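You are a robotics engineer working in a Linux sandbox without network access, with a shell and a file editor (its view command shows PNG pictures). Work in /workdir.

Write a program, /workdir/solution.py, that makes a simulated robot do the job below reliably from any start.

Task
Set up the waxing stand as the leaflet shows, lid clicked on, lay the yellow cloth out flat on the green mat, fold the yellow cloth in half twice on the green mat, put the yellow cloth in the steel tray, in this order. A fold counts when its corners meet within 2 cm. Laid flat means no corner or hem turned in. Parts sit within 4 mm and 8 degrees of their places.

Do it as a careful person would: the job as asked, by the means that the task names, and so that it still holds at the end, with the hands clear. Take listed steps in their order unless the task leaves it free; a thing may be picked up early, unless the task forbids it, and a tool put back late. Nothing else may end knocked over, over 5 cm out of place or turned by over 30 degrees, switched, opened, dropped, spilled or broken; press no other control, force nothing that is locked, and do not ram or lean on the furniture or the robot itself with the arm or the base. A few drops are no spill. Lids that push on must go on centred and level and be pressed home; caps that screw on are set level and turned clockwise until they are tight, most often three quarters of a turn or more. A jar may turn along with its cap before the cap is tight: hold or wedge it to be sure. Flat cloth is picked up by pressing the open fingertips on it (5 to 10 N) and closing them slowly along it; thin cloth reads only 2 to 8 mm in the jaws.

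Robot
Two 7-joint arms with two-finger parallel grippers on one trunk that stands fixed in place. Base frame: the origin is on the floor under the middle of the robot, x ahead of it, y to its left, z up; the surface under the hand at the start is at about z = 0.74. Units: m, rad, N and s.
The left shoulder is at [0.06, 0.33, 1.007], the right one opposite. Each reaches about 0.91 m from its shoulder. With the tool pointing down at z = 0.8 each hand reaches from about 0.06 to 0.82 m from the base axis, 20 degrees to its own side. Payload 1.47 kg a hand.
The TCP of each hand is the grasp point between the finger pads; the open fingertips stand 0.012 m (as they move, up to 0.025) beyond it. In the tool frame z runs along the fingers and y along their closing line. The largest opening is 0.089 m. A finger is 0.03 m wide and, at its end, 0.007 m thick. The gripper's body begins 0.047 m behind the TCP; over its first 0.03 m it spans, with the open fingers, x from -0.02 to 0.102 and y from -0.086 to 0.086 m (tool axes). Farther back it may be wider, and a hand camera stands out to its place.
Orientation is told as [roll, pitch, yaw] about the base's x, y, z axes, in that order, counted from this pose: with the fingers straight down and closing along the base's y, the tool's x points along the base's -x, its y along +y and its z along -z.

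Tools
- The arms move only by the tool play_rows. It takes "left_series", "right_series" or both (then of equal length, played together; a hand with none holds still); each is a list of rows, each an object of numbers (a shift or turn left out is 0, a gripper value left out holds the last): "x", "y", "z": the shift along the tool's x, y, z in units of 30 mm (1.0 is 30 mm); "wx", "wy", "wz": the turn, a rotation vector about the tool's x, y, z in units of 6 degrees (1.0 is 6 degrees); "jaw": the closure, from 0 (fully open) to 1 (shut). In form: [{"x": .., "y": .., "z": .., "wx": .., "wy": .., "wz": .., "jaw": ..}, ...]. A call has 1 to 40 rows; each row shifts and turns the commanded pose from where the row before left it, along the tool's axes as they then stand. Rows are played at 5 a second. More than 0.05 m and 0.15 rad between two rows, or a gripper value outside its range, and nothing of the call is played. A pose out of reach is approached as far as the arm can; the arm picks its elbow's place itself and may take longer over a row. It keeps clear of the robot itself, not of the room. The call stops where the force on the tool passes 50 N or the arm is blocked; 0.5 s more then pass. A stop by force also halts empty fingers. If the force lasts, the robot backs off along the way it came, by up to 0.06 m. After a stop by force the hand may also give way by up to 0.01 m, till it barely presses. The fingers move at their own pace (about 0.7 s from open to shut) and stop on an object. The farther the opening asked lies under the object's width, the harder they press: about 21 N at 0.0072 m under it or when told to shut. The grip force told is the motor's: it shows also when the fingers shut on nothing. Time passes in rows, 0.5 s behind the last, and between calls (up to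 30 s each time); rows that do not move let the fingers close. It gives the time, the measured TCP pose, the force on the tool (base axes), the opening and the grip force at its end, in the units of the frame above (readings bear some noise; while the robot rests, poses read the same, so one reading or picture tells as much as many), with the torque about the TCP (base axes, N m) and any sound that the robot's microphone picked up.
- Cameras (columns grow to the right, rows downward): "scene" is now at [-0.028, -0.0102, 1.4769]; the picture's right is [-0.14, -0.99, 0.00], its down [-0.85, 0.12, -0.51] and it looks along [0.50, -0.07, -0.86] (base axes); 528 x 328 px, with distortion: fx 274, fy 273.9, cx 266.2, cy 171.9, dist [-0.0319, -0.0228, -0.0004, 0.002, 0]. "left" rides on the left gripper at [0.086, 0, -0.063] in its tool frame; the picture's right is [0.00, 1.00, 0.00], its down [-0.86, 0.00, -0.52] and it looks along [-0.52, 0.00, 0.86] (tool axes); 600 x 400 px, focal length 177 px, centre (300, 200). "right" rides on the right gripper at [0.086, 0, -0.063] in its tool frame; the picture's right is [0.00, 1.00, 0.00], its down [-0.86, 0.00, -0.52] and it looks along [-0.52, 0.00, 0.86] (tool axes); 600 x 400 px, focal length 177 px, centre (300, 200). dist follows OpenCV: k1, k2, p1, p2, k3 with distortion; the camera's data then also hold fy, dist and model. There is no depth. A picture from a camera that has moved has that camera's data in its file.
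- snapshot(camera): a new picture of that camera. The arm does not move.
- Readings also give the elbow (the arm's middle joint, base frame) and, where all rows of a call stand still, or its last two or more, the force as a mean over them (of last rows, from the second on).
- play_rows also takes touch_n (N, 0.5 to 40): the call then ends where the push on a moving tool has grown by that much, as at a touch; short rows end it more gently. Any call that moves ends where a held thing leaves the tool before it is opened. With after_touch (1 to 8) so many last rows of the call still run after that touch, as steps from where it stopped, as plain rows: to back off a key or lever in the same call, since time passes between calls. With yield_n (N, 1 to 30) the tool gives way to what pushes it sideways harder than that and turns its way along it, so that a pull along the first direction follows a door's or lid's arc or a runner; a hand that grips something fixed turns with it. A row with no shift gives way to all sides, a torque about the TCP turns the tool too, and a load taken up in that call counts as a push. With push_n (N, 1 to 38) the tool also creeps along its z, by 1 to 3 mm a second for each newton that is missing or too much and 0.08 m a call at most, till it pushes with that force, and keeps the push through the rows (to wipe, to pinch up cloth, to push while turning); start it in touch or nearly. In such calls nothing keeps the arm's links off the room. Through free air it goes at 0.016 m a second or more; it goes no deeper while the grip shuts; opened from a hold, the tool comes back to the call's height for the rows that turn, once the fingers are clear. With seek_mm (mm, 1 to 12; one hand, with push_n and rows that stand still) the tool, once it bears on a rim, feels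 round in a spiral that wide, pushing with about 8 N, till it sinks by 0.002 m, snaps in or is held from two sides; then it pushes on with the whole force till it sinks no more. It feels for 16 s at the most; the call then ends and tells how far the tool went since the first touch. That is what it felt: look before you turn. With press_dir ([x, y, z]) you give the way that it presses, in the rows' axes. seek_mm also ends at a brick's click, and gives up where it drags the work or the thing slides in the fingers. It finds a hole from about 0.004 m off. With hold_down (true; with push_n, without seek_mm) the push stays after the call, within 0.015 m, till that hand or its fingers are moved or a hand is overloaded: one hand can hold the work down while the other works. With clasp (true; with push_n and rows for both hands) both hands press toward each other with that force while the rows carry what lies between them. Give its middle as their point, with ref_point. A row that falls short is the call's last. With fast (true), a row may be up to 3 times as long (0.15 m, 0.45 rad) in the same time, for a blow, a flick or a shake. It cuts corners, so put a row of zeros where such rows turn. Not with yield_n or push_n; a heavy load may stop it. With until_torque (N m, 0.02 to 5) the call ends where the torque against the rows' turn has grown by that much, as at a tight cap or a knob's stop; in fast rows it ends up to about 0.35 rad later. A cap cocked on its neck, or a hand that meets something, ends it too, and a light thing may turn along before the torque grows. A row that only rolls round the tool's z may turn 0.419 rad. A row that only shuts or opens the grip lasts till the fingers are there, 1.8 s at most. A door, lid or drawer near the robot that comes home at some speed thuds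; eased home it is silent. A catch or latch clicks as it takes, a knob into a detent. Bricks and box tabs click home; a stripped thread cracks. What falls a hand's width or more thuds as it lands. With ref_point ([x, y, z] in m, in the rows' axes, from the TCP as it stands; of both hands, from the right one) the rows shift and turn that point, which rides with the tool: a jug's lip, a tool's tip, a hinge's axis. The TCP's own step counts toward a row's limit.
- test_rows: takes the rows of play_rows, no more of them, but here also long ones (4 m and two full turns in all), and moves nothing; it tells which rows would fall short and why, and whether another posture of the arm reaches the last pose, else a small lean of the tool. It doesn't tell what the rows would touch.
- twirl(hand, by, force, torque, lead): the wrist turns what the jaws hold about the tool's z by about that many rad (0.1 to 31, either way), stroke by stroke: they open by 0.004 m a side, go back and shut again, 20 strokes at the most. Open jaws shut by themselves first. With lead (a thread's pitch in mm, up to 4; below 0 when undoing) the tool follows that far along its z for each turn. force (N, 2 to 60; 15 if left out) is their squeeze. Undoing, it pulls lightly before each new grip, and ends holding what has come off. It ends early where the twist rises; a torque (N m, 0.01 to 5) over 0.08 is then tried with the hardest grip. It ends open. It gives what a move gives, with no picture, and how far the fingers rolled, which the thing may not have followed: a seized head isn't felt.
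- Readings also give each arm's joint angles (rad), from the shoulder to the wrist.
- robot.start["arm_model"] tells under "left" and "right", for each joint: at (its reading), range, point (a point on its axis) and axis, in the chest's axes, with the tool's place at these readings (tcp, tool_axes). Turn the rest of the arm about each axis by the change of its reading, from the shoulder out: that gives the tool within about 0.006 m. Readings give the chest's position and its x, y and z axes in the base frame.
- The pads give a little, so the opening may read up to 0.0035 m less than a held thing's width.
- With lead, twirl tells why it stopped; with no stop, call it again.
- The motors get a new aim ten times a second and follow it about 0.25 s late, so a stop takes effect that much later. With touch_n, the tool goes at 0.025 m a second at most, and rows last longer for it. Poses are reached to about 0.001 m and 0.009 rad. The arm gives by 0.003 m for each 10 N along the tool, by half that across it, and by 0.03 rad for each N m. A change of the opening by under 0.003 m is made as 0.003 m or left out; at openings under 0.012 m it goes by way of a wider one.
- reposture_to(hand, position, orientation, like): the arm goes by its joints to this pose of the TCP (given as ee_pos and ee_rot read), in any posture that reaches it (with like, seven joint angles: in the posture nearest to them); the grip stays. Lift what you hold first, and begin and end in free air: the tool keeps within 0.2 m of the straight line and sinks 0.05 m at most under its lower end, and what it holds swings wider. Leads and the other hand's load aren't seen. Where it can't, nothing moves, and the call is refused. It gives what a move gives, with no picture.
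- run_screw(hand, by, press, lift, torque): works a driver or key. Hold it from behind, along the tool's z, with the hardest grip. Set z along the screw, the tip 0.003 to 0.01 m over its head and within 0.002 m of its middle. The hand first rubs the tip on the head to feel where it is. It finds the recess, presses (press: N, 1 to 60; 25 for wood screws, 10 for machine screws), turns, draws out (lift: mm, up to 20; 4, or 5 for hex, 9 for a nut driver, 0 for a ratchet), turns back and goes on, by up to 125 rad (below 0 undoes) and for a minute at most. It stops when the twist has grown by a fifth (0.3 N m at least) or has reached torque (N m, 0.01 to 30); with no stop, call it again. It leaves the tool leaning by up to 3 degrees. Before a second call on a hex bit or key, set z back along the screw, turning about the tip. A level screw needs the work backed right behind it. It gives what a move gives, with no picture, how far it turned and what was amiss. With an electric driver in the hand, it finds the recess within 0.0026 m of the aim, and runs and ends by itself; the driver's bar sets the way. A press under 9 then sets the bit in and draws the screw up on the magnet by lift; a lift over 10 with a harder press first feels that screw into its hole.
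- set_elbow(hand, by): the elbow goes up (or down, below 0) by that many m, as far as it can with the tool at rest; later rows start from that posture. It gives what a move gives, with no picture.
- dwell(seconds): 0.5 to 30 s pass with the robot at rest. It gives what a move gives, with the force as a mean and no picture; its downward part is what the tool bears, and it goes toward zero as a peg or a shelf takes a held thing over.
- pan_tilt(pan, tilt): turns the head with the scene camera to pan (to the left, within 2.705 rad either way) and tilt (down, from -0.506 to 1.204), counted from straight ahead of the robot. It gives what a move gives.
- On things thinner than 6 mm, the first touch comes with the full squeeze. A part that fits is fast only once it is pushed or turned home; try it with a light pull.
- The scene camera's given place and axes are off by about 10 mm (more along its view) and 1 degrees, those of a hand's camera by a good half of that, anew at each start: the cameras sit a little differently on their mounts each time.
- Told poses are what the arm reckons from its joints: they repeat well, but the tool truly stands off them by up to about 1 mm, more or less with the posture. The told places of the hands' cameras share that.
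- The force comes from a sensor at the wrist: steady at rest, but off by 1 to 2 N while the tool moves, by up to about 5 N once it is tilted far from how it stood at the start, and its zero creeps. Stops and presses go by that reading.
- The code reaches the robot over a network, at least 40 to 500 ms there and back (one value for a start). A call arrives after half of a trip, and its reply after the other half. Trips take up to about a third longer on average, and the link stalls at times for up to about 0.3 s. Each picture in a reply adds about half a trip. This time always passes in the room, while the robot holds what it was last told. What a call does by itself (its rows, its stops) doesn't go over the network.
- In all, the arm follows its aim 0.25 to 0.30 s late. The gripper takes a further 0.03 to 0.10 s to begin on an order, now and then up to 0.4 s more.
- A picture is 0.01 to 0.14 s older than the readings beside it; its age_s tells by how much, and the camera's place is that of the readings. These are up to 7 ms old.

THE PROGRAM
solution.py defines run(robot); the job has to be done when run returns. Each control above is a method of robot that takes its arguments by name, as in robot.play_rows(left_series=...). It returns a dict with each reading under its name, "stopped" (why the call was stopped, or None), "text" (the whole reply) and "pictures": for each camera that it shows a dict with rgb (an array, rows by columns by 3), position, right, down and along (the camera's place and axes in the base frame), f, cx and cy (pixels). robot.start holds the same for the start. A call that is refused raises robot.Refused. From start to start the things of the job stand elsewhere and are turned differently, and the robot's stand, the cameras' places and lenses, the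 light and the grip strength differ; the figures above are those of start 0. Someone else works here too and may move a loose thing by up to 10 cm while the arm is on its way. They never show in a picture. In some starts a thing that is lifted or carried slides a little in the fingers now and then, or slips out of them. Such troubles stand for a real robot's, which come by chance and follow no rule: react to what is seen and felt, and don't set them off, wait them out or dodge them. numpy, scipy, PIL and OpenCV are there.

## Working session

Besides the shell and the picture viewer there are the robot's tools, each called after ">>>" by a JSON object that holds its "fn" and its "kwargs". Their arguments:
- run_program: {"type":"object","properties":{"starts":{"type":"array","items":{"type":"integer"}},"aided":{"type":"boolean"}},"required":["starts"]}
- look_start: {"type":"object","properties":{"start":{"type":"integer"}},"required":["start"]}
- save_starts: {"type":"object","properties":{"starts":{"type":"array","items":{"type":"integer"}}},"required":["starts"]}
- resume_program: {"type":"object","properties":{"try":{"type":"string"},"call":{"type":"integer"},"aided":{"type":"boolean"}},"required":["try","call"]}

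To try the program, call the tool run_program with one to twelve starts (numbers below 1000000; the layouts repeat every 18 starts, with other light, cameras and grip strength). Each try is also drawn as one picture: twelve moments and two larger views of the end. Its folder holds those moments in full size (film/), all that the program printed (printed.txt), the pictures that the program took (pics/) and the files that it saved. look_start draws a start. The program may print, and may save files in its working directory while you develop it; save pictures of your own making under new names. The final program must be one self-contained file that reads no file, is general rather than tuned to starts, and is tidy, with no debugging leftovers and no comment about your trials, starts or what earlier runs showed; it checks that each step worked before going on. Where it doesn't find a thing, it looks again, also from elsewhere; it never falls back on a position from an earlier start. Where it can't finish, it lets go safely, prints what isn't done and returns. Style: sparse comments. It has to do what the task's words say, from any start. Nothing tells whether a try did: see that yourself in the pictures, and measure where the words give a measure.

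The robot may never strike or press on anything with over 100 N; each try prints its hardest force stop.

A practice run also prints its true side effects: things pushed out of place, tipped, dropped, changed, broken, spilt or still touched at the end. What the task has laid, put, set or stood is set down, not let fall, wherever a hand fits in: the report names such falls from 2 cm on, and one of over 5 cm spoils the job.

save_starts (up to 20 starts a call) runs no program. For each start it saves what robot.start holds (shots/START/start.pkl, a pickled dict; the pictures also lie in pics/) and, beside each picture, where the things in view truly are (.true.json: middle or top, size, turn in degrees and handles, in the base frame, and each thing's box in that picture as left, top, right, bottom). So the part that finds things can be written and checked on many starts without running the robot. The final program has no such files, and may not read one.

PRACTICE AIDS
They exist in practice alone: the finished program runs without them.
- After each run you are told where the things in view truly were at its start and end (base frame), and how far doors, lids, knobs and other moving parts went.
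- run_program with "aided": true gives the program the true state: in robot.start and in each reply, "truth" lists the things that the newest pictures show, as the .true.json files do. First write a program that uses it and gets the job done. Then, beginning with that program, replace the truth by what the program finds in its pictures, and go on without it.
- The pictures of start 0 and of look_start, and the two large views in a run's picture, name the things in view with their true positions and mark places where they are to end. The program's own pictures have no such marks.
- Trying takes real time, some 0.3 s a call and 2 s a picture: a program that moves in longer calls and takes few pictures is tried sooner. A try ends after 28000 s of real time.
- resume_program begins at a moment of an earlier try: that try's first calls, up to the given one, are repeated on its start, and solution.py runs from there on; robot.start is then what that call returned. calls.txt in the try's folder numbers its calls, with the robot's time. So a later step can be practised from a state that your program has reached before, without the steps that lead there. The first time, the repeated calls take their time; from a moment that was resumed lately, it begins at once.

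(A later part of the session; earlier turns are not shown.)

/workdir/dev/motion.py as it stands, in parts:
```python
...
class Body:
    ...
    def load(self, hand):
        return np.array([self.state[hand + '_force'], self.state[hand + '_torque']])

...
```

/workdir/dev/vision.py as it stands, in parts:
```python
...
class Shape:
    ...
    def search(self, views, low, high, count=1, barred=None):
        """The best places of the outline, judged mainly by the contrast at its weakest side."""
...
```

```bash
cd /workdir; sed -n 450,900p dev/cloth.py
```

```text
        end, turn = self.end, self.end * np.pi / 4
        self.aside('left')
        inward = self.take_tip()
        if regrip:
            self.trail(self.body.aim['right'].yaw)
            self.let_go('right', away=(0, -0.04))
            inward = self.take_tip((0, 1))
        face_up = self.body.aim['right'].yaw + np.pi / 2 - bearing(inward)
        for twist, last in ((1.3, False), (0.9, False), (1.6, True)):
            seen = self.look_at('left', self.trail(face_up + twist), np.pi / 2)
            pinch = self.corner_pinch('left', seen, [0, 1], end, 0.047, turn, 0.05)
            if seen and last and not pinch:
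                tip, inward = seen.tip([0, 1])
                pinch = Pinch.around(tip + 0.04 * inward, turned(inward, -turn), 0.04, np.pi / 2 + turn)
            if pinch and self.pinch({'left': pinch}):
                break
            self.aside('left')
        else:
            return False
        yaws = {'left': np.pi / 2 + turn, 'right': self.body.aim['right'].yaw}
        self.lay(0.19 * end, -0.11 * end, 0.26, 0.36, yaws, 0.8 * (end < 0))
        self.let_go('right', away=(-0.01 * end, -0.07))
        seen = self.look_at('right', self.spot(0.07 * end, -0.02, 0), turn - np.pi / 2); cloth_truth('kite')
        pinch = self.corner_pinch('right', seen, [end, -0.3], end, 0.047, turn, 0.04)
        return bool(pinch) and self.pinch({'right': pinch}) and self.lay_down(end)

    def lay_down(self, end):
        """Lays the hanging cloth down toward that end of the mat; the free hem, at the other end, comes out clean."""
        gap = self.lay(-0.21 * end, 0.09 * end, CLOTH - 0.04, CLOTH - 0.03, YAWS)
        self.carry(self.pair(np.clip(0.18 * end, 0.26 - self.centre[0], 0.82 - self.centre[0]), 0.785, gap, YAWS))
        self.let_go(*HANDS, away=(0.01 * end, 0))
        return True

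    def lay_anew(self, seen, end):
        """Takes the hem at that end by its corners, if they lie open, and lays the cloth down again."""
        pinches = {h: self.corner_pinch(h, seen, [end, side], end, FLAP) for h, side in SIDE.items()}
        return (all(pinches.values()) and seen.share > 0.6 and
                abs(np.linalg.norm(pinches['left'].middle - pinches['right'].middle) - CLOTH + 0.026) < 0.03 and
                self.pinch(pinches) and self.lay_down(end))

    def tug(self, seen, end, push=7):
        """Drags the cloth by the corners of its clean hem, under shut fingertips, so that the rest falls flat behind it."""
        if seen.share < 0.6:
            return False
        meets = seen.corners()[1][[1, 0] if end > 0 else [2, 3]]
        left = unit(meets[0] - meets[1])
        outward, bent = -end * across(left), CLOTH + 0.004 - np.linalg.norm(meets[0] - meets[1])
        ahead = self.site.mat[0] + end * (MAT_SIDE / 2 - 0.021)
        aside = meets.mean(0)[1] + np.clip(self.centre[1] - meets.mean(0)[1], -0.012, 0.012)
        poses, shifts, jaws = {}, {}, {h: [1] * 3 for h in HANDS}
        for (hand, side), corner in zip(SIDE.items(), meets):
            point = seen.crossing(corner - side * 0.02 * left, outward, 0.008) - 0.009 * outward
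            there = np.array([ahead, aside + side * (CLOTH / 2 - 0.018)])
            leaned = [self.touching(hand, p, YAWS[hand], 0, LYING + 0.004).shifted(at(point - p, 0)) for p in (point, there)]
            poses[hand], shifts[hand] = max(leaned, key=lambda p: np.linalg.norm(p.lean)), there - point
        log('tug', end, 'bent', round(1000 * bent), [(s * 1000).round() for s in shifts.values()])
        self.press(poses, {h: 1 for h in HANDS}, push)
        apart = {h: side * np.clip(bent / 2, 0.002, 0.012) * left for h, side in SIDE.items()}
        self.drag(apart, jaws, push)
        rows = int(np.linalg.norm(shifts['left']) / 0.008) + 2
        self.drag({h: shifts[h] - apart[h] for h in HANDS}, {h: [1] * rows for h in HANDS}, push)
        log('  tugged', [self.body.force(h) for h in HANDS])
        self.rise(HANDS)
        return True

    def unpinch(self, width, push=7):
        """Opens the pads along the cloth, so that they draw the ridges flat."""
        self.bear({h: 1 for h in HANDS}, push)
        for jaws in (np.linspace(jaw_for(0.012), jaw_for(0.02), 5), np.linspace(jaw_for(0.02), jaw_for(width), 8)):
            self.drag({h: np.zeros(2) for h in HANDS}, {h: jaws for h in HANDS}, push)
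            self.level_pads({h: jaws[-1] for h in HANDS}, push)
        self.rise(HANDS)

    @staticmethod
    def shortfall(seen, first):
        """By how much the cloth is too short from three points on the hem after that corner."""
        a, b = seen.corners()[1][[first, first + 1]]
        outward = -across(unit(b - a))
        return [CLOTH - (seen.crossing(p, outward, 0.01) - seen.crossing(p, -outward, 0.01)) @ outward
                for p in np.linspace(a + 0.06 * (b - a), b + 0.06 * (a - b), 3)]

    def hem_lengths(self, hand, way, outward):
        """How long the hem is from the pinch on, that way and the other way."""
        view, point, lengths = self.site.look(hand), self.fingertips(hand), []
        for sign in (1, -1):
            seen = Silhouette([view], point + sign * 0.115 * way - 0.02 * outward, 0.08, least=0.2)
            lengths.append(sign * way @ (seen.crossing(point - 0.02 * outward, sign * way) - point) if seen else np.nan)
        log('  lengths', hand, (np.array(lengths) * 1000).round()); cloth_truth()
        return lengths

    def parted_evenly(self, way, width):
        """Whether the pinches have the cloth by its middle; if not, they are undone."""
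        if self.holding(*HANDS):
            outward = unit(self.fingertips('left') - self.fingertips('right'))
            lengths = [self.hem_lengths(h, way, side * outward) for h, side in SIDE.items()]
            if not any(abs(a - b) > 0.019 + self.slack or a + b < CLOTH - width - 0.014 - self.slack for a, b in lengths):
                return True
        self.body.follow({h: [self.pinched[h].shifted(0.003 * UP)] for h in HANDS}, step=0.01)
        self.unpinch(width + 0.025)
        return False

    def fold(self, way, end, low=0.005, apart=0.0):
        """Lifts the cloth by the line between the hands and lays both halves down together, going that way."""
        body, top = self.body, CLOTH / 2 + 0.011
        shift = end - np.mean([self.fingertips(h) for h in HANDS], 0)
        outward = apart / 2 * unit(self.fingertips('left') - self.fingertips('right'))
        path = [(0.21, top), (0.18, top - 0.038), (0.135, top - 0.05), (0, low)]
        for xy, z in [((0, 0), top)] + [(shift - back * way, z) for back, z in path]:
            self.carry({h: [self.leaning(h, p.shifted(at(xy + SIDE[h] * outward, z)))] for h, p in self.pinched.items()},
                       step=0.02, rest=2 * (z == top))
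            if z == top and np.any(xy): refresh('right'); cloth_truth('hang')
        refresh('right'); cloth_truth('down')
        body.grip(HANDS, [jaw_for(0.02)])
        if not body.follow({h: [self.leaning(h, body.aim[h].shifted(at(0.04 * way, z))) for z in (0, 0.05)] for h in HANDS}, step=0.012):
            self.rise(HANDS)

    @staticmethod
    def leaning(hand, pose):
        way = pose.R[:2, 0] * np.sign(pose.R[:2, 0] @ heading(azimuth(hand, pose.p)))
        for lean in np.arange(0, 0.6, 0.02):
            if stretch(hand, swung(pose, lean * way)) < ARM_SPAN:
                break
        return swung(pose, lean * way)

    def fold_once(self, seen, width=0.038):
        """Takes the side hems by their middles; what the cloth lacks in length is mostly in the hem that was held."""
        meets, middles = seen.corners()[1], {}
        for hand, (far, near) in (('left', meets[[1, 2]]), ('right', meets[[0, 3]])):
            middles[hand] = (far + near) / 2 - 0.3 * self.end * (CLOTH * unit(far - near) - (far - near))
        left = unit(middles['left'] - middles['right'])
        ahead = -across(left)
        pinches = {h: Pinch.around(seen.crossing(middles[h], side * left) - side * 0.012 * left, ahead, width, side * np.pi / 2)
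                   for h, side in SIDE.items()}
        self.pinch(pinches, firm=0)
        if not self.parted_evenly(ahead, width):
            return False
        self.fold(ahead, self.centre + [np.interp(self.centre[0], (0.42, 0.55), (0.12, 0.02)), 0])
        return True

    @staticmethod
    def on_edge(hand, point, inward, lean, width, z=LYING):
        """The pose that has the fingertips' outer edge over the point; with a lean, that edge is the lowest."""
        middle = at(point + 0.015 * np.cos(lean) * inward, z + 0.015 * abs(np.sin(lean)))
        pose = Pose(middle, own_yaw(hand, point, bearing(inward)), lean * inward)
        return pose.shifted(-fingertip(width) * pose.R[:, 2])

    def fold_again(self, seen, width=0.035, back=0.011):
        """Pads take only the layer they bear on: they push the upper hem back and then rock onto the lower one."""
        body, jaws = self.body, {h: jaw_for(width) for h in HANDS}
        meets = seen.corners(begin=0.015, end=0.07)[1]
        hem, fold = (meets[2] + meets[3]) / 2, (meets[0] + meets[1]) / 2
        left = unit(meets[1] + meets[2] - meets[0] - meets[3])
        ahead = -across(left)
        hem, fold = seen.crossing(hem, -ahead), seen.crossing(fold, ahead)
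        near, far = HANDS if fold[1] < 0 and fold[0] > 0.6 or fold[1] < -0.15 else HANDS[::-1]
        poses = {near: self.on_edge(near, hem - 0.003 * ahead, ahead, -0.05, width, LYING + 0.004)}
        for lean in np.arange(0.1, -0.5, -0.02):
            poses[far] = self.on_edge(far, fold + np.interp(lean, (-0.1, 0.1), (0.015, -0.004)) * ahead, -ahead, lean, width, LYING + 0.005)
            if stretch(far, poses[far].shifted(0.04 * UP)) < ARM_SPAN:
                break
        log('fold 2', hem, fold, near, lean, hands_apart(poses, width))
        self.bring({near: self.on_edge(near, hem, ahead, 0.4, width, LYING + 0.04)}, jaws)
        rocked = body.load(near); log('  rocked zero', rocked)
        for hand in (near, far):
            self.press({hand: poses[hand]}, {hand: jaws[hand]}, 6)
            self.level_pads({hand: jaws[hand]}, 6)
            for by, leans in ((back, (-0.05, -0.05)), (0, (-0.05, 0.15)), (0, (0.15, 0.4))) * (hand == near):
                a, b = (self.on_edge(near, hem + k * by * ahead, ahead, lean, width) for k, lean in enumerate(leans))
                here = body.aim[near]
                self.slide({near: Pose(here.p + b.p - a.p, here.yaw, here.lean + b.lean - a.lean)}, {near: [jaws[near]] * 5}, 6)
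        refresh(near); stage('rocked'); log('  leans', [body.aim[h].lean for h in (near, far)])
        self.zero[near] = rocked
        self.bear(jaws, 6)
        pinches = {h: Pinch.around(p, left, width) for h, p in ((near, hem), (far, fold))}
        self.close(pinches, 7)
        if not self.parted_evenly(left, width):
            return False
        self.fold(-left, (hem + fold) / 2 - 0.07 * left, 0.013, 0.004)
        return True

    def tilted(self, poses, near):
        """Leans the hands along their jaws as far as the reach needs, and the near one away from the other."""
        poses = dict(poses)
        for hand, pose in poses.items():
            way = heading(azimuth(hand, pose.p))
            for lean in np.arange(0, 0.9, 0.02):
                poses[hand] = swung(pose, lean * way)
                if stretch(hand, poses[hand]) < ARM_SPAN:
                    break
        for _ in range(20):
            if hands_apart(poses) > 0.012:
                break
            poses[near] = swung(poses[near], [0.03, 0])
        return poses

    def scoop(self, seen, deep=0.033, outside=0.008):
        """Takes the left end by its corners; the outer pads come in along the mat, so that they catch both layers."""
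        body, width = self.body, deep + outside
        meets = seen.corners(begin=0.015, end=0.07)[1]
        left = unit(meets[1] + meets[2] - meets[0] - meets[3])
        ahead, middle = -across(left), (meets[0] + meets[1]) / 2
        near, far = HANDS if middle[1] < -0.03 and middle[0] > 0.64 or middle[1] < -0.15 else HANDS[::-1]
        corners, inward = {near: meets[2], far: meets[1]}, {near: ahead, far: -ahead}
        hems = {h: seen.crossing(corners[h] + 0.015 * inward[h], left, 0.01) for h in HANDS}
        places = {h: hems[h] - 0.009 * inward[h] + (outside - width / 2) * left for h in HANDS}
        for lean in np.arange(0.06, -0.5, -0.02):
            poses = {far: self.on_edge(far, places[far], inward[far], lean, width, LYING + 0.006)}
            if stretch(far, poses[far].shifted(0.04 * UP)) < ARM_SPAN:
                break
        for lean in np.arange(0.1, 0.7, 0.02):
            poses[near] = self.on_edge(near, places[near], inward[near], lean, width, LYING + 0.004)
            if hands_apart(poses, width) > 0.014 and stretch(near, poses[near].shifted(0.04 * UP)) < ARM_SPAN:
                break
        log('fold 2', hems[near], hems[far], near, round(lean, 2), poses[far].lean.round(2), hands_apart(poses, width))
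        jaws = {h: jaw_for(width) for h in HANDS}
        self.site.travel(far, drawn_in(far, poses[far].shifted(0.08 * UP + 0.04 * at(ahead, 0))), jaw=jaws[far])
        for hand in (near, far):
            self.press({hand: swung(poses[hand], -0.03 * left)}, {hand: jaws[hand]}, 8)
        self.level_pads(jaws, 8)
        def tell():
            refresh(near); cloth_truth()
            log('   ', [(round(1000 * (body.aim[h].p[2] - fingertip(body.width(h)) - MAT_TOP), 1), body.aim[h].lean.round(3), round(body.force(h)[2], 1), round(self.imbalance(h) * np.sign(body.aim[h].R[:2, 1] @ left), 2), body.width(h)) for h in (near, far)])
        tell()
        before = width
        for now, lean in STAGES[0]:
            self.slide({h: swung(body.aim[h], -lean * left).shifted(at((now - before) / 2 * left, 0)) for h in HANDS},
                       {h: np.linspace(jaw_for(before), jaw_for(now), 5)[1:] for h in HANDS}, 8)
            before = now
            tell()
        self.pinched.update({h: body.aim[h] for h in HANDS})
        self.rise(HANDS, 0.012, jaw=1, rest=2)
        tell()
        refresh(near); refresh(far)
        return near, left, {h: [(self.fingertips(h) - corners[h]) @ v for v in (ahead, left)] for h in HANDS}

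    def lay_over(self, near, left, offsets, kind=0):
        body, top = self.body, CLOTH - 0.012
        far, ahead = HANDS[near == 'left'], -across(left)
        grip = np.mean([self.fingertips(h) for h in HANDS], 0)
        end = np.array([grip[0], self.centre[1] + 0.1])

        def move(places, z, **options):
            poses = self.tilted({h: self.pinched[h].shifted(at(places[h] - self.fingertips(h), z)) for h in HANDS}, near)
            self.carry({h: [p] for h, p in poses.items()}, **options)
            log('   at', [(p.p.round(3), p.lean.round(2)) for p in poses.values()], round(hands_apart(poses), 3), [body.width(h) for h in HANDS])

        def spots(middle):
            return {h: self.fingertips(h) - grip + middle for h in HANDS}

        move(spots(grip - 0.02 * left), 0.1)
        move(spots(end + 0.03 * left), top, rest=3)
        refresh(near); cloth_truth('hang')
        for aside, z in ((0, top - 0.04), (-0.05, top - 0.055), (-0.2, 0.1)):
            move(spots(end + aside * left), z, step=0.025)
        ends = {}
        for hand, sign in ((near, -1), (far, 1)):
            seen = Silhouette([self.site.look(hand)], end - 0.03 * left, 0.13)
            ends[hand] = seen.corner(left + sign * ahead)[0]
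        log('   ends', ends[near], ends[far]); cloth_truth('half')
        ahead = unit(ends[far] - ends[near])
        left = across(ahead)
        goals = {h: ends[h] + offsets[h][0] * ahead + offsets[h][1] * left for h in HANDS}
        spare = np.linalg.norm(goals[far] - goals[near]) - np.linalg.norm(self.fingertips(far) - self.fingertips(near))
        goals = {near: goals[near] + spare / 2 * ahead, far: goals[far] - spare / 2 * ahead}
        for back, z in ((0.09, 0.09), (0.03, 0.05), (0, (0.008, 0.02, 0.008)[kind])):
            move({h: goals[h] - back * left for h in HANDS}, z, step=0.02)
        refresh(near); refresh(far); cloth_truth('down')
        body.follow({h: [body.aim[h].shifted(at(0.012 * left, 0))] for h in HANDS}, step=0.004, jaw=jaw_for(0.03))
        refresh(near); refresh(far); cloth_truth('down')
        self.rise(HANDS)
        return True

    def stroke(self, seen, yaw=0.0, by=0.01, push=5):
        """The top layer comes out short; shut fingertips draw it toward the open corner."""
        meets = seen.corners(yaw, 0.015, 0.07)[1]
        left, back = unit(meets[2] - meets[3]), unit(meets[2] - meets[1])
        way, point = unit(left + 0.45 * back), meets[2] - 0.05 * left - 0.04 * back
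        pose = self.pinch_pose('right', Pinch.around(point, way, 0.001), LYING + 0.01, np.r_[self.site.cloud(), self.site.other_hand('right')])
        self.press({'right': pose}, {'right': 1}, push)
        self.drag({'right': by * way}, {'right': [1] * 5}, push)
        log('  stroked', self.body.force('right'))
        self.rise(['right'])
        return True

    def close_up(self, seen, yaw=0.0):
        meets = seen.corners(yaw, 0.015, 0.07)[1]
        inward = unit(meets[0] - meets[2])
        self.site.look_from('right', at(meets[2] - 0.0 * inward, MAT_TOP + 0.135), bearing(inward), jaw=1)
        log('closeup', meets[2])

    def find_tray(self):
        site, near = self.site, self.tray[:2]
        for height, within in ((1.06, 0.13), (1.14, 0.25)):
            view = site.look_from('right', at(near, height), jaw=1, behind=0.06)
            for self.tray in TRAY.search([view], near - within, near + within):
                log('tray', self.tray, TRAY.last, [(t['centre'], t['yaw']) for t in true('steel tray')])
                return
        raise Trouble('the steel tray is not to be seen')

    def take_fold(self, seen, deep):
        """Takes the folded cloth across the middle of its last fold; gives the way from there into it."""
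        meets = seen.corners(begin=0.015, end=0.07)[1]
        fold, hem = (meets[0] + meets[3]) / 2, (meets[1] + meets[2]) / 2
        inward = unit(hem - fold)
        fold = seen.crossing(fold, -inward)
        log('stow', fold, hem)
        if not self.pinch({'right': Pinch.inside(fold, inward, -0.012, deep, -np.pi, step=0.004)}, push=7, top=LYING + 0.004, firm=0):
            raise Mishap('the folded cloth is not in the fingers')
        return inward

    def draw(self, end, way, yaw, path):
        """Draws the cloth by its fold up to that point and sets it down."""
        for back, z in path + [(0, 0.012)]:
            self.carry({'right': [self.held('right', at(end - back * way, MAT_TOP + SHUT + z), yaw)]}, step=0.015)
        self.body.grip(['right'], [jaw_for(0.02)])
        self.body.go('right', drawn_in('right', self.body.aim['right'].shifted(at(0.005 * way, 0.06))), step=0.012)
        return True

    def settle(self, seen):
        """A short pull on the fold lets the layers slide into line."""
        way = -self.take_fold(seen, 0.031)
        return self.draw(self.fingertips('right') + 0.08 * way, way, self.body.aim['right'].yaw, [(0.065, 0.045), (0.015, 0.035)])

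    def stow(self, seen, deep):
        """Draws the folded cloth over the rim into the tray."""
        inward = self.take_fold(seen, deep)
        turn = wrap(self.tray[2] - bearing(inward), np.pi / 2)
        way, self.whereabouts = -turned(inward, turn), self.tray[:2]
        return self.draw(self.tray[:2] + (CLOTH / 4 - 0.018) * way, way, self.body.aim['right'].yaw + turn,
                         [(0.2, 0.05), (0.14, 0.055), (0.02, 0.045)])

    def put_down(self):
        """Lays whatever the hands still hold onto the mat."""
        body = self.body
        hands = [h for h in HANDS if self.holding(h) and body.width(h) < 0.015]
        if all(body.aim[h].p[2] < 0.82 for h in hands):
            return self.let_go(*HANDS)
        for hand in HANDS:
            if hand not in hands:
                self.aside(hand)
        if hands:
            middle = np.mean([body.aim[h].p for h in hands], 0)
            body.follow({h: [self.held(h, body.aim[h].p - middle + self.spot(0.05, 0, z), body.aim[h].yaw) for z in (max(middle[2], 0.9), 0.8)]
                         for h in hands}, step=0.03)
            self.let_go(*hands)

    @staticmethod
    def outline(seen, **options):
        """The sides' lengths, from the far one anticlockwise, and how blunt each tip is."""
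        tips, meets = seen.corners(**options)
        return np.linalg.norm(meets - np.roll(meets, -1, 0), axis=1), np.linalg.norm(tips - meets, axis=1)

    def on_mat(self, seen):
        return np.abs(turned(seen.edge - self.site.mat[:2], -self.site.mat[2])).max() < MAT_SIDE / 2 + 0.01

    def is_flat(self, seen):
        if seen.share < 0.955 - 3 * self.slack:
            return False
        short, blunt = [self.shortfall(seen, first) for first in (0, 1)], self.outline(seen)[1]
        log('flat?', round(seen.share, 3), (blunt * 1000).round(), (np.array(short) * 1000).round(), self.on_mat(seen))
        return blunt.max() < 0.0105 + self.slack / 2 and np.max(short) < 0.013 + self.slack and self.on_mat(seen)

    def is_folded(self, seen, times, spare=0.0):
        """Layers that miss each other make the outline larger, by half of what they miss by."""
        if not seen:
            return False
        over = self.outline(seen, begin=0.015, end=0.07)[0] - [CLOTH / times, CLOTH / 2] * 2
        log('STAGE over', (over * 1000).round(), round(seen.share, 3))
        return -0.015 < over.min() and over.max() < (0.014, 0.012)[times - 1] + self.slack + spare and seen.share < (0.532, 0.27)[times - 1] + 2 * (self.slack + spare)

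    def attempt(self, step, *args):
        if self.body.state['clock'] > LIMIT[0]: raise Trouble('time')
        try:
            if step(*args):
                return True
            log('STAGE missed', step.__name__)
        except Mishap as e:
            log('STAGE slipped', step.__name__, e)
        self.put_down()
        return False

    def lay_out(self, seen):
        """Opens the cloth up till it lies flat."""
        if seen and self.is_flat(seen):
            return seen
        for count in range(9):
            if not (seen and (count % 3 or not count and seen.share > 0.8) and self.attempt(self.lay_anew, seen, self.end)):
                self.attempt(self.open_up, bool(seen) and seen.share < 0.7 and count % 2 == 0)
            seen = self.survey(); stage('rough')
            if self.attempt(self.lay_anew, seen, -self.end):
                seen = self.survey(); stage('anew')
                self.attempt(self.tug, seen, self.end)
            seen = self.survey(); stage('tug')
            if self.is_flat(seen):
                return seen
            self.slack += 0.0004
        raise Trouble('the cloth could not be laid out flat')

    def fold_twice(self, seen):
        """Gives the outline that is left, and whether it is that of the cloth folded twice."""
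        for times, step in ((1, self.fold_once), (2, self.fold_again)):
            done = self.attempt(step, seen)
            seen = self.survey(); stage('fold%d' % times)
            if times == 2 and done and not self.is_folded(seen, 2) and self.is_folded(seen, 2, 0.012):
                self.attempt(self.settle, seen)
                seen = self.survey(); stage('fold2')
            if not (done and self.is_folded(seen, times)):
                return seen, False
        return seen, True

    def put_away(self, seen):
        """Gives the outline that is left, and whether it is that of the folded cloth in the tray."""
        self.aside('left')
        for deep in (0.031, 0.035, 0.039):
            self.find_tray()
            self.attempt(self.stow, seen, deep)
            seen = self.view_heap(LYING + 0.002); stage('tray')
            log('STAGE rim', round(1000 * max(self.over_rim(p)[0] for p in seen.edge[::10])))
            if max(self.over_rim(p)[0] for p in seen.edge[::10]) < 0:
                return seen, self.is_folded(seen, 2)
            if not self.is_folded(seen, 2):
                break
        return seen, False

    def finish(self):
        seen = None
        for _ in range(5):
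            seen, done = self.fold_twice(self.lay_out(seen))
            if done:
                seen, done = self.put_away(seen)
            if done:
                return
            self.slack += 0.001
        raise Trouble('the corners of the folded cloth do not meet')
```

```bash
cd /workdir; cat dev/log.py dev/run_all.py dev/run_cloth.py dev/run_x.py; cat ed.py; cat st.sh; cat f3.py
```

```text
LOG = open('log.txt', 'w')
np.set_printoptions(precision=4, suppress=True, linewidth=200)
BODY = []
def log(*a):
    print('%6.1f' % (BODY[0].state['clock'] if BODY else 0), '#%d' % COUNT[0], *[str(x).replace('np.float64', '').replace('array', '').replace('\n ', '') if not isinstance(x, str) else x for x in a], file=LOG, flush=True)
COUNT = [0]
ELB = {}
def elbow_off(b, h):
    return float(SIDE[h] * (np.array(b.state[h + '_elbow'])[:2] - SHOULDER[h][:2]) @ heading(azimuth(h, b.state[h + '_ee_pos']) + np.pi / 2))
_init, _call = Body.__init__, Body.call
def init(s, robot):
    _init(s, robot); BODY.append(s)
def call(s, name, **k):
    COUNT[0] += 1
    before = {h: (np.round(s.state[h + '_joint angles'], 2), s.pose(h).p) for h in HANDS}
    o = _call(s, name, **k)
    for h in HANDS:
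        e = elbow_off(s, h)
        if abs(e) > 0.09 and abs(e - ELB.get(h, 0)) > 0.03: log('   elbow', h, round(e, 2), name)
        if abs(e - ELB.get(h, 0)) > 0.03: ELB[h] = e
    extra = [l for l in o['text'].split('\n') if l and not any(l.startswith(w) for w in ('clock', 'left_', 'right_', 'chest', 'head', 'left joints', 'right joints', 'pictures', 'taken'))]
    extra = [e for e in extra if 'changed by as much' not in e and 'stops so far' not in e and not (name == 'set_elbow' and 'out of reach' in e)]
    if extra: log('   >>', name, [e[:200] for e in extra])
    if any('passed its limit' in e for e in extra):
        for h in HANDS: log('      was', h, before[h], 'now', np.round(s.state[h + '_joint angles'], 2), s.pose(h).p, s.pose(h).lean, s.force(h))
    return o
Body.__init__, Body.call = init, call
def true(name):
    return [t for t in BODY[0].state.get('truth', []) if name in t['name']]
def truth(stand, part, tag):
    b = BODY[0]
    if 'truth' not in b.state: return
    if tag != 'set': b.call('snapshot', camera='left')
    key = {'pot': 'wax pot', 'billet': 'sample billet'}.get(part.name, part.name.split()[-1])
    T = true(key)
    if T:
        p = b.pose('left').p
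        t = min(T, key=lambda t: np.linalg.norm(t['centre'] - p))
        s = stand.seat(part.seat)
        log('   TRUE', tag, part.name, 'rel tcp', ((t['centre'] - p) * 1000).round(1), 'rel seat', ((t['centre'][:2] - s[:2]) * 1000).round(1), 'z', t['foot_top_z'], 'tilt', t['tilt'], 'yaw', round(np.degrees(wrap(np.radians(t['yaw']) - s[2], np.pi))))
import pickle
def own():
    c = true('yellow cloth')
    return np.array(c[0]['own_corners']) if c else None
def cloth_truth(tag=''):
    c = true('yellow cloth')
    if c:
        o = own()
        log('   TRUE', tag, c[0]['own_corners'], 'open', c[0]['lies_open'], 'top', c[0]['top_z'], 'd01 12 23 30 02 13', [round(1000 * np.linalg.norm(o[i] - o[j])) for i, j in ((0, 1), (1, 2), (2, 3), (3, 0), (0, 2), (1, 3))])
SHOWN = [0]
def show(seen, *points):
    im = np.repeat(seen.mask[..., None].astype(np.uint8) * 120, 3, 2)
    def px(p): return tuple(int(v) for v in np.rint((np.asarray(p)[:2] - seen.plan.xy[0, 0]) / seen.plan.cell)[::-1])
    for p in points: cv2.circle(im, px(p), 4, (0, 255, 0), 1)
    if own() is not None:
        for p in own(): cv2.circle(im, px(p), 3, (0, 0, 255), -1)
    SHOWN[0] += 1
    cv2.imwrite('sil_%02d.png' % SHOWN[0], im[::-1, ::-1])
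def checkpoint(site, tag):
    pickle.dump({k: v for k, v in vars(site).items() if k != 'body'}, open('site.pkl', 'wb'))
    log('CHECKPOINT', tag)
def resume(robot, run):
    b = Body(robot); site = Site(b)
    vars(site).update(pickle.load(open(f'/workdir/runs/{run}/site.pkl', 'rb')))
    return b, site, Cloth(site)
def refresh(cam='scene'):
    BODY[0].call('snapshot', camera=cam)
def guarded(f):
    def run(robot):
        try: f(robot)
        except Exception:
            import traceback; log('CRASH', traceback.format_exc()[-700:])
    return run
def variant():
    n = int(open('/workdir/dev/variant').read()); open('/workdir/dev/variant', 'w').write(str(n + 1)); log('VARIANT', n); return n
def stage(tag):
    c = true('yellow cloth')
    if c:
        if tag in ('fold2', 'tray'): cloth_truth()
        o = own(); D = lambda i, j, n=3: round(1000 * np.linalg.norm((o[i] - o[j])[:n]))
        P = [(0, 1), (1, 2), (2, 3), (3, 0), (0, 2), (1, 3)]
        log('STAGE', tag, 'open', c[0]['lies_open'], [D(*p) for p in P], 'xy', [D(*p, 2) for p in P] if c[0]['lies_open'] < 0.6 else '', 'z', ((o[:, 2] - 0.744) * 1000).round().astype(int).tolist(), 'top', round(1000 * (c[0]['top_z'] - 0.744)))
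def verbose(*hands):
    inner = Body.call
    def call(s, name, **k):
        o = inner(s, name, **k)
        if name != 'snapshot':
            for h in hands:
                p = s.pose(h); log('    ', name[:4], 'push' if 'push_n' in k else '', h[0], p.p, round(p.yaw, 2), p.lean.round(2), 'q', np.round(s.state[h + '_joint angles'], 2), 'F', s.force(h), 'st', round(stretch(h, p), 3))
        return o
    Body.call = call
START = [0]
def calibrated(robot):
    import glob, json, os
    START[0] = int(os.getcwd().split('start')[1])
    for d in sorted(glob.glob('/workdir/runs/09[05-9]_start*') + glob.glob('/workdir/runs/1[0-9][0-9]_start*')):
        f = d + '/pics/000_left.json'
        if os.path.exists(f) and os.path.exists(d + '/site.pkl') and np.allclose(json.load(open(f))['position'], robot.start['pictures']['left']['position'], atol=2e-4):
            b, site, c = resume(robot, d.split('/')[-1]); checkpoint(site, 'cached ' + d[-12:])
            b.follow({h: [b.aim[h].raised(max(1.03, b.aim[h].p[2]))] for h in HANDS}, jaw=1); site.park(*HANDS)
            return b, site, c
    b = Body(robot); site = Site(b)
    site.find_mat()
    views = site.study_mat('left'); site.note_leaflet(views); site.park('left')
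    site.study_mat('right'); site.park('right'); checkpoint(site, 'calibrated')
    return b, site, Cloth(site)
LIMIT = [1e9]
WIDTH2 = [0.035]
STAGES = [0]
@guarded
def run(robot):
    import os
    START[0]=int(os.getcwd().split('start')[1]); LIMIT[0]=850
    b=Body(robot);site=Site(b)
    site.find_mat()
    st=Stand(site);st.survey(site.study_mat('left'))
    st.set_up(); site.park('left')
    site.study_mat('right'); site.park('right'); checkpoint(site,'assembled'); log('STAGE assembled',round(b.state['clock']),'kind',START[0]%3)
    Cloth(site).finish(); log('STAGE DONE',round(b.state['clock']))
@guarded
def run(robot):
    LIMIT[0]=430
    b,site,c=calibrated(robot)
    WIDTH2[0]=(0.036,0.054)[[0,1,2,3,5,8,9,10,11,13,15,17].index(START[0])%2]; log('STAGE w2',WIDTH2[0])
    LIMIT[0]+=b.state['clock']
    c.finish(); log('STAGE DONE',round(b.state['clock']))
@guarded
def run(robot):
    b,site,c=resume(robot,'115_start3'); checkpoint(site,'')
    seen=c.survey()
    c.attempt(c.fold_again,seen)
    seen=c.survey(); stage('fold2'); c.is_folded(seen,2)
class Ed:
    def __init__(s,f): s.f=f; s.s=open(f).read()
    def rep(s,a,b,n=1):
        assert s.s.count(a)==n,(a,s.s.count(a)); s.s=s.s.replace(a,b)
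    def between(s,a,b,new):
        i=s.s.index(a); j=s.s.index(b,i) if b else len(s.s); s.s=s.s[:i]+new+s.s[j:]
    def save(s): open(s.f,'w').write(s.s)
for d in $(ls -d runs/$1_start* | sort -t t -k4 -n); do [ -n "$2" ] && ! echo " $2 " | grep -q " ${d##*start} " && continue; python3 - $d "${3:-zzzz}" <<'PY'
import re,sys
out=[];reach=0
for l in open(sys.argv[1]+'/log.txt'):
    w=l.split()
    if len(w)<3 or re.search(sys.argv[2],l): continue
    if 'out of reach' in l: reach+=1; continue
    t=None
    if w[2]=='STAGE':
        k=w[3]
        m=re.search(r'open ([\d.]+) (\[.*?\]).*top (-?\d+)',l)
        if k in('drawn','opened','rocked','down'): continue
        if m:
            o,D,top=m.group(1),eval(m.group(2)),m.group(3)
            if k=='iron': t='i%s/%s'%(o[1:] if o[0]=='0' else o,top)
            elif k=='fold1': t='\n  %s F1 %s %s'%(w[1],o,sorted(D)[:2])
            elif k in('fold2','tray'): t='%s %s max%d'%(k.upper(),o,max(D))
            else: t=('\n  %s '%w[1] if k=='rough' else '')+'%s %s/%s'%(k,o,top)
        else: t=' '.join(w[3:]).replace('. ',' ').replace('.]',']')
    elif w[2]=='flat?': t=re.sub(r'\s+',' ',' '.join(w[2:]).replace('. ',' ').replace('.]',']'))
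    elif w[2]=='CRASH': t='CRASH'
    elif 'Error' in l or 'Trouble:' in l: t=l.strip()[-90:]
    elif 'force' in l and '>>' in l: t='FORCE'
    if t:
        if reach: out.append('<reach x%d>'%reach); reach=0
        out.append(t)
print('==',sys.argv[1][5:],' '.join(out))
PY
done
import glob,re,sys,numpy as np
C=lambda l:np.array(eval(re.search(r'\[\[.*\]\]',l).group(0)))
for f in sorted(glob.glob('runs/%s_*/log.txt'%sys.argv[1])):
    L=open(f).read().split('\n'); order=None
    for i,l in enumerate(L):
        if ' heap ' in l and not any('stow' in m for m in L[i-30:i]): order=None
        if ' fold 2 ' in l:
            o=C([m for m in L[:i] if 'TRUE' in m and '[[' in m][-1])
            order=sorted(range(4),key=lambda k:(o[k,1]<o[:,1].mean(),-o[k,2]))
            g=lambda o:' '.join('(%3d,%4d,%3d)'%(*((o[k]-o.mean(0))[:2]*1000).round(),(o[k,2]-0.743)*1000) for k in order)
            print(f[5:-8],[m.split('STAGE')[1] for m in L[:9] if 'w2' in m],re.search(r'\] (left|right) \S{3,5}',l).group(0),'\n   before',g(o)); on=1
        if not order: continue
        if ' lifted ' in l and on: print('      ',l.split('lifted')[1],end='')
        if ' lengths ' in l and on: print(' ',l.split('lengths')[1].replace('.',''),end='')
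        if 'TRUE hang' in l and on: print('\n   hang  ',g(C(l)),end='')
        if 'TRUE down' in l and on: print('\n   down  ',g(C(l)),end='')
        m=re.search(r'STAGE (fold2|tray) open (0\.\d+) (\[.*?\])',l)
        if m:
            t=[x for x in L[:i] if 'TRUE' in x and '[[' in x][-1]; o=C(t); on=0
            nxt=[x for x in L[i+1:i+4] if 'STAGE over' in x]
            print('\n'*(m.group(1)=='fold2')+'   %-6s'%m.group(1),g(o) if t.split()[0]==l.split()[0] else '', 'max',max(eval(m.group(3))), nxt[0].split('over')[1] if nxt else '')
        if 'STAGE rough' in l: order=None
```

```bash
cd /workdir; ls runs/112_start119 runs/112_start119/.. | head -40; grep -l LOST runs/1*/log.txt runs/0*/log.txt 2>/dev/null; for s in 119 123; do echo == $s; grep -v "TRUE carried\|elbow" runs/112_start$s/log.txt | cut -c1-190 | tail -32; done; cat runs/112_start119/printed.txt | tail -5
```

```text
runs/112_start119:
calls.txt
film
film.png
log.txt
pics
printed.txt
solution.py

runs/112_start119/..:
002_start17
003_start0
004_start0
005_start0
006_start0
007_start0
008_start0
009_start0
010_start0
011_start0
012_start0
013_start0
014_start0
015_start0
016_start0
017_start0
018_start0
019_start0
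020_start0
021_start0
022_start0
023_start0
024_start0
025_start0
026_start0
027_start0
028_start0
028_start1
028_start2
028_start3
runs/112_start119/log.txt
runs/112_start121/log.txt
runs/034_start38/log.txt
== 119
 119.2 #68    TRUE set lid rel tcp [  87.2    1.  -104.1] rel seat [2.  1.2] z [0.798, 0.814] tilt 0 yaw -45
 124.4 #72 check dauber [-0.0026  0.0002  0.0108] lean [ 0. -0.] w 0.018
 130.4 #76    TRUE taken dauber rel tcp [  0.4   0.2 -32.5] rel seat [149.   13.2] z [0.74, 0.814] tilt 0 yaw 74
 139.8 #81 touch dauber -0.0001
 145.0 #85 seen dauber [ 0.0009  0.0008 -4.7135]
 145.0 #85    TRUE set dauber rel tcp [ 87.8   1.6 -99.9] rel seat [2.  1.2] z [0.774, 0.848] tilt 0 yaw 74
 151.4 #89 check first rest [-0.0008 -0.0008 -0.0029] lean [0. 0.] w 0.016
 157.7 #93    TRUE taken first rest rel tcp [  0.9   1.3 -15.3] rel seat [242.1  -6.8] z [0.74, 0.794] tilt 0 yaw 39
 161.4 #95    >> play_rows ['stopped in row 10 (left hand): the held thing left the tool; the commanded pose is now the measured one']
 161.4 #96    TRUE LOST first rest rel tcp [   4.5  -19.3 -126.4] rel seat [ 88.1 -21.8] z [0.74, 0.756] tilt 90 yaw -80
 186.4 #108 check first rest [ 0.0003  0.0006 -0.0013] lean [-0. -0.] w 0.016
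 192.7 #112    TRUE taken first rest rel tcp [ -0.3   1.2 -15. ] rel seat [167.1  12.2] z [0.74, 0.794] tilt 0 yaw 59
 203.6 #117 touch first rest 0.0004
 208.8 #121 seen first rest [ 0.0001  0.0001 -3.1481]
 208.8 #121    TRUE set first rest rel tcp [  87.3   -0.4 -116.7] rel seat [1.1 0.2] z [0.748, 0.802] tilt 0 yaw 0
 267.2 #145 CRASH Traceback (most recent call last):
  File "solution.py", line 1829, in run
    try: f(robot)
         ~^^^^^^^
  File "solution.py", line 1873, in run
    st.set_up(); site.park('left')
    ~~~~~~~~~^^
  File "solution.py", line 968, in set_up
    self.fit(self.left[0])
    ~~~~~~~~^^^^^^^^^^^^^^
  File "solution.py", line 930, in fit
    shape, place, foot = misplaced or (part.shape, self.locate(part), TABLE)
                                                   ~~~~~~~~~~~^^^^^^
  File "solution.py", line 803, in locate
    raise Trouble(f'the {part.name} is not to be found')
<run_path>.Trouble: the second rest is not to be found

== 123
 207.8 #111    >> play_rows ['the left tool went since the first touch: [0.0012, 0.0005, -0.0005]']
 207.8 #111 seek first rest [0.0012 0.0002 0.0159] [-10.7  -0.8  13.2]
 223.1 #121 check first rest [ 0.0051 -0.006  -0.0046] lean [ 0. -0.] w 0.016
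 228.2 #125 check first rest [ 0.0049 -0.005  -0.0051] lean [ 0. -0.] w 0.016
 233.3 #129 check first rest [ 0.0055 -0.0062 -0.0044] lean [ 0. -0.] w 0.016
 238.4 #133 check first rest [-0.0002 -0.      0.0025] lean [ 0. -0.] w 0.016
 244.2 #137    TRUE taken first rest rel tcp [ -0.8   0.8 -13.9] rel seat [231.8 105.7] z [0.74, 0.794] tilt 0 yaw -48
 253.5 #142 touch first rest -0.0009
 258.7 #146 seen first rest [-0.0002  0.     -3.1526]
 258.7 #146    TRUE set first rest rel tcp [  85.8   -0.4 -117.4] rel seat [-0.2  0.7] z [0.748, 0.802] tilt 0 yaw -1
 264.1 #150 check second rest [ 0.0001  0.0001 -0.0002] lean [0. 0.] w 0.016
 270.4 #154    TRUE taken second rest rel tcp [ -0.2   0.7 -14.8] rel seat [ 98.  -22.3] z [0.74, 0.794] tilt 0 yaw 6
 276.2 #159 touch second rest 0.0313
 289.6 #160    >> play_rows ['the left tool went since the first touch: [0.0026, -0.0027, 0.0031]', 'stopped in row 3 (left hand): the held thing left the tool; the commanded pose is now the
 289.6 #160 seek second rest [ 0.0031 -0.0033  0.0342] [-1.7  1.   0.3]
 349.5 #186 CRASH Traceback (most recent call last):
  File "solution.py", line 1829, in run
    try: f(robot)
         ~^^^^^^^
  File "solution.py", line 1873, in run
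    st.set_up(); site.park('left')
    ~~~~~~~~~^^
  File "solution.py", line 968, in set_up
    self.fit(self.left[0])
    ~~~~~~~~^^^^^^^^^^^^^^
  File "solution.py", line 930, in fit
    shape, place, foot = misplaced or (part.shape, self.locate(part), TABLE)
                                                   ~~~~~~~~~~~^^^^^^
  File "solution.py", line 803, in locate
    raise Trouble(f'the {part.name} is not to be found')
<run_path>.Trouble: the second rest is not to be found
```

```bash
cd /workdir; grep -h -B1 -A1 "LOST" runs/112_start121/log.txt runs/034_start38/log.txt | cut -c1-200; grep -h "TRUE taken\|TRUE carried\|LOST" runs/112_start*/log.txt | awk '{print}' | python3 -c "
import sys,re,numpy as np
last=None
for l in sys.stdin:
    m=re.search(r'TRUE (\w+) (.*) rel tcp \[(.*?)\]',l); v=np.array(m.group(3).split(),float)
    if m.group(1)=='taken': last=v; t=float(l.split()[0])
    else:
        d=v[2]-last[2]; h=np.hypot(*v[:2])-np.hypot(*last[:2])
        if abs(d)>2 or abs(h)>2: print(m.group(2),m.group(1),'dz',round(d,1),'dh',round(h,1),round(float(l.split()[0])-t,1),l.split('tilt')[1].strip())
"; grep -n "119\|LOST" runs/112_start119/calls.txt | head -3; sed -n 92,98p runs/112_start119/calls.txt | cut -c1-200; grep -h "check first rest\|STAGE" runs/112_start123/log.txt | head -3; python3 - <<'E'
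import pickle
s=pickle.load(open('/workdir/shots/0/start.pkl','rb'))
print([ (j['range']) for j in s['arm_model']['left']['joints']] if 'joints' in s['arm_model']['left'] else s['arm_model']['left'])
E
```

```text
 186.4 #110    >> play_rows ['heard: thud', 'stopped in row 9 (left hand): the held thing left the tool; the commanded pose is now the measured one']
 186.4 #111    TRUE LOST first rest rel tcp [  29.6   -2.  -107.7] rel seat [148.8   0.3] z [0.74, 0.794] tilt 0 yaw 77
 200.8 #118    elbow left 0.13 play_rows
--
 183.8 #92    >> play_rows ['stopped in row 11 (left hand): the held thing left the tool; the commanded pose is now the measured one']
 183.8 #93    TRUE LOST first rest rel tcp [  39.4   -1.6 -100.6] rel seat [89.6 -2.9] z [0.74, 0.794] tilt 0 yaw 31
 206.5 #103 check first rest [ 0.0002  0.0001 -0.0007] lean [-0. -0.] w 0.016
dauber carried dz -4.1 dh -0.5 3.8 0 yaw 55
dauber carried dz -2.4 dh 0.2 6.7 0 yaw -4
second rest carried dz -4.1 dh 1.1 9.4 0 yaw 0
billet carried dz -4.9 dh -0.3 7.9 1 yaw 0
billet carried dz -4.7 dh 0.2 7.8 0 yaw 0
lid carried dz 2.5 dh 0.1 5.0 0 yaw -44
first rest LOST dz -111.1 dh 18.2 3.7 90 yaw -80
dauber carried dz -5.7 dh 0.2 3.8 0 yaw 81
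first rest LOST dz -92.4 dh 27.4 3.5 0 yaw 77
pot carried dz -5.3 dh 0.2 3.9 0 yaw 15
first rest carried dz -16.5 dh -0.3 5.9 2 yaw 0
second rest carried dz -24.2 dh 3.2 3.5 12 yaw 0
second rest carried dz 1.2 dh 2.1 7.9 0 yaw 0
67:67 119.2 s play_rows
68:68 119.3 s snapshot
119:119 206.5 s play_rows
92 157.7 s play_rows
93 157.8 s snapshot
94 158.9 s play_rows
95 161.4 s play_rows
96 161.5 s snapshot
97 164.0 s play_rows
98 164.1 s snapshot
 175.3 #101 check first rest [-0.0005  0.0004  0.0043] lean [ 0. -0.] w 0.016
 223.1 #121 check first rest [ 0.0051 -0.006  -0.0046] lean [ 0. -0.] w 0.016
 228.2 #125 check first rest [ 0.0049 -0.005  -0.0051] lean [ 0. -0.] w 0.016
{'at': [0.67963, -0.27122, -0.25395, 2.18568, -0.07278, 1.21999, -2.68327], 'range': [[-3.05433, 3.05433], [-2.02458, 2.05949], [-3.05433, 3.05433], [-0.05236, 3.15905], [-3.05433, 3.05433], [-1.65806, 3.10669], [-3.05433, 3.05433]], 'point': [[0.06, 0.33, 0.0], [0.06, 0.33, 0.0], [-0.0011, 0.3793, 0.2823], [0.0453, 0.3588, 0.2959], [0.3599, 0.2094, 0.2507], [0.3599, 0.2094, 0.2507], [0.428, 0.1758, 0.1536]], 'axis': [[0.0, 0.0, -1.0], [0.6285, 0.7778, 0.0], [0.2084, -0.1684, -0.9634], [0.4201, 0.905, -0.0673], [-0.8417, 0.4163, 0.344], [0.4436, 0.8962, 0.0009], [-0.0001, -0.001, 1.0]], 'slides': [False, False, False, False, False, False, False], 'tcp': [0.428, 0.176, 0.0038], 'tool_axes': [[-1.0, 0.0012, -0.0001], [0.0012, 1.0, 0.001], [0.0001, 0.001, -1.0]]}
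```

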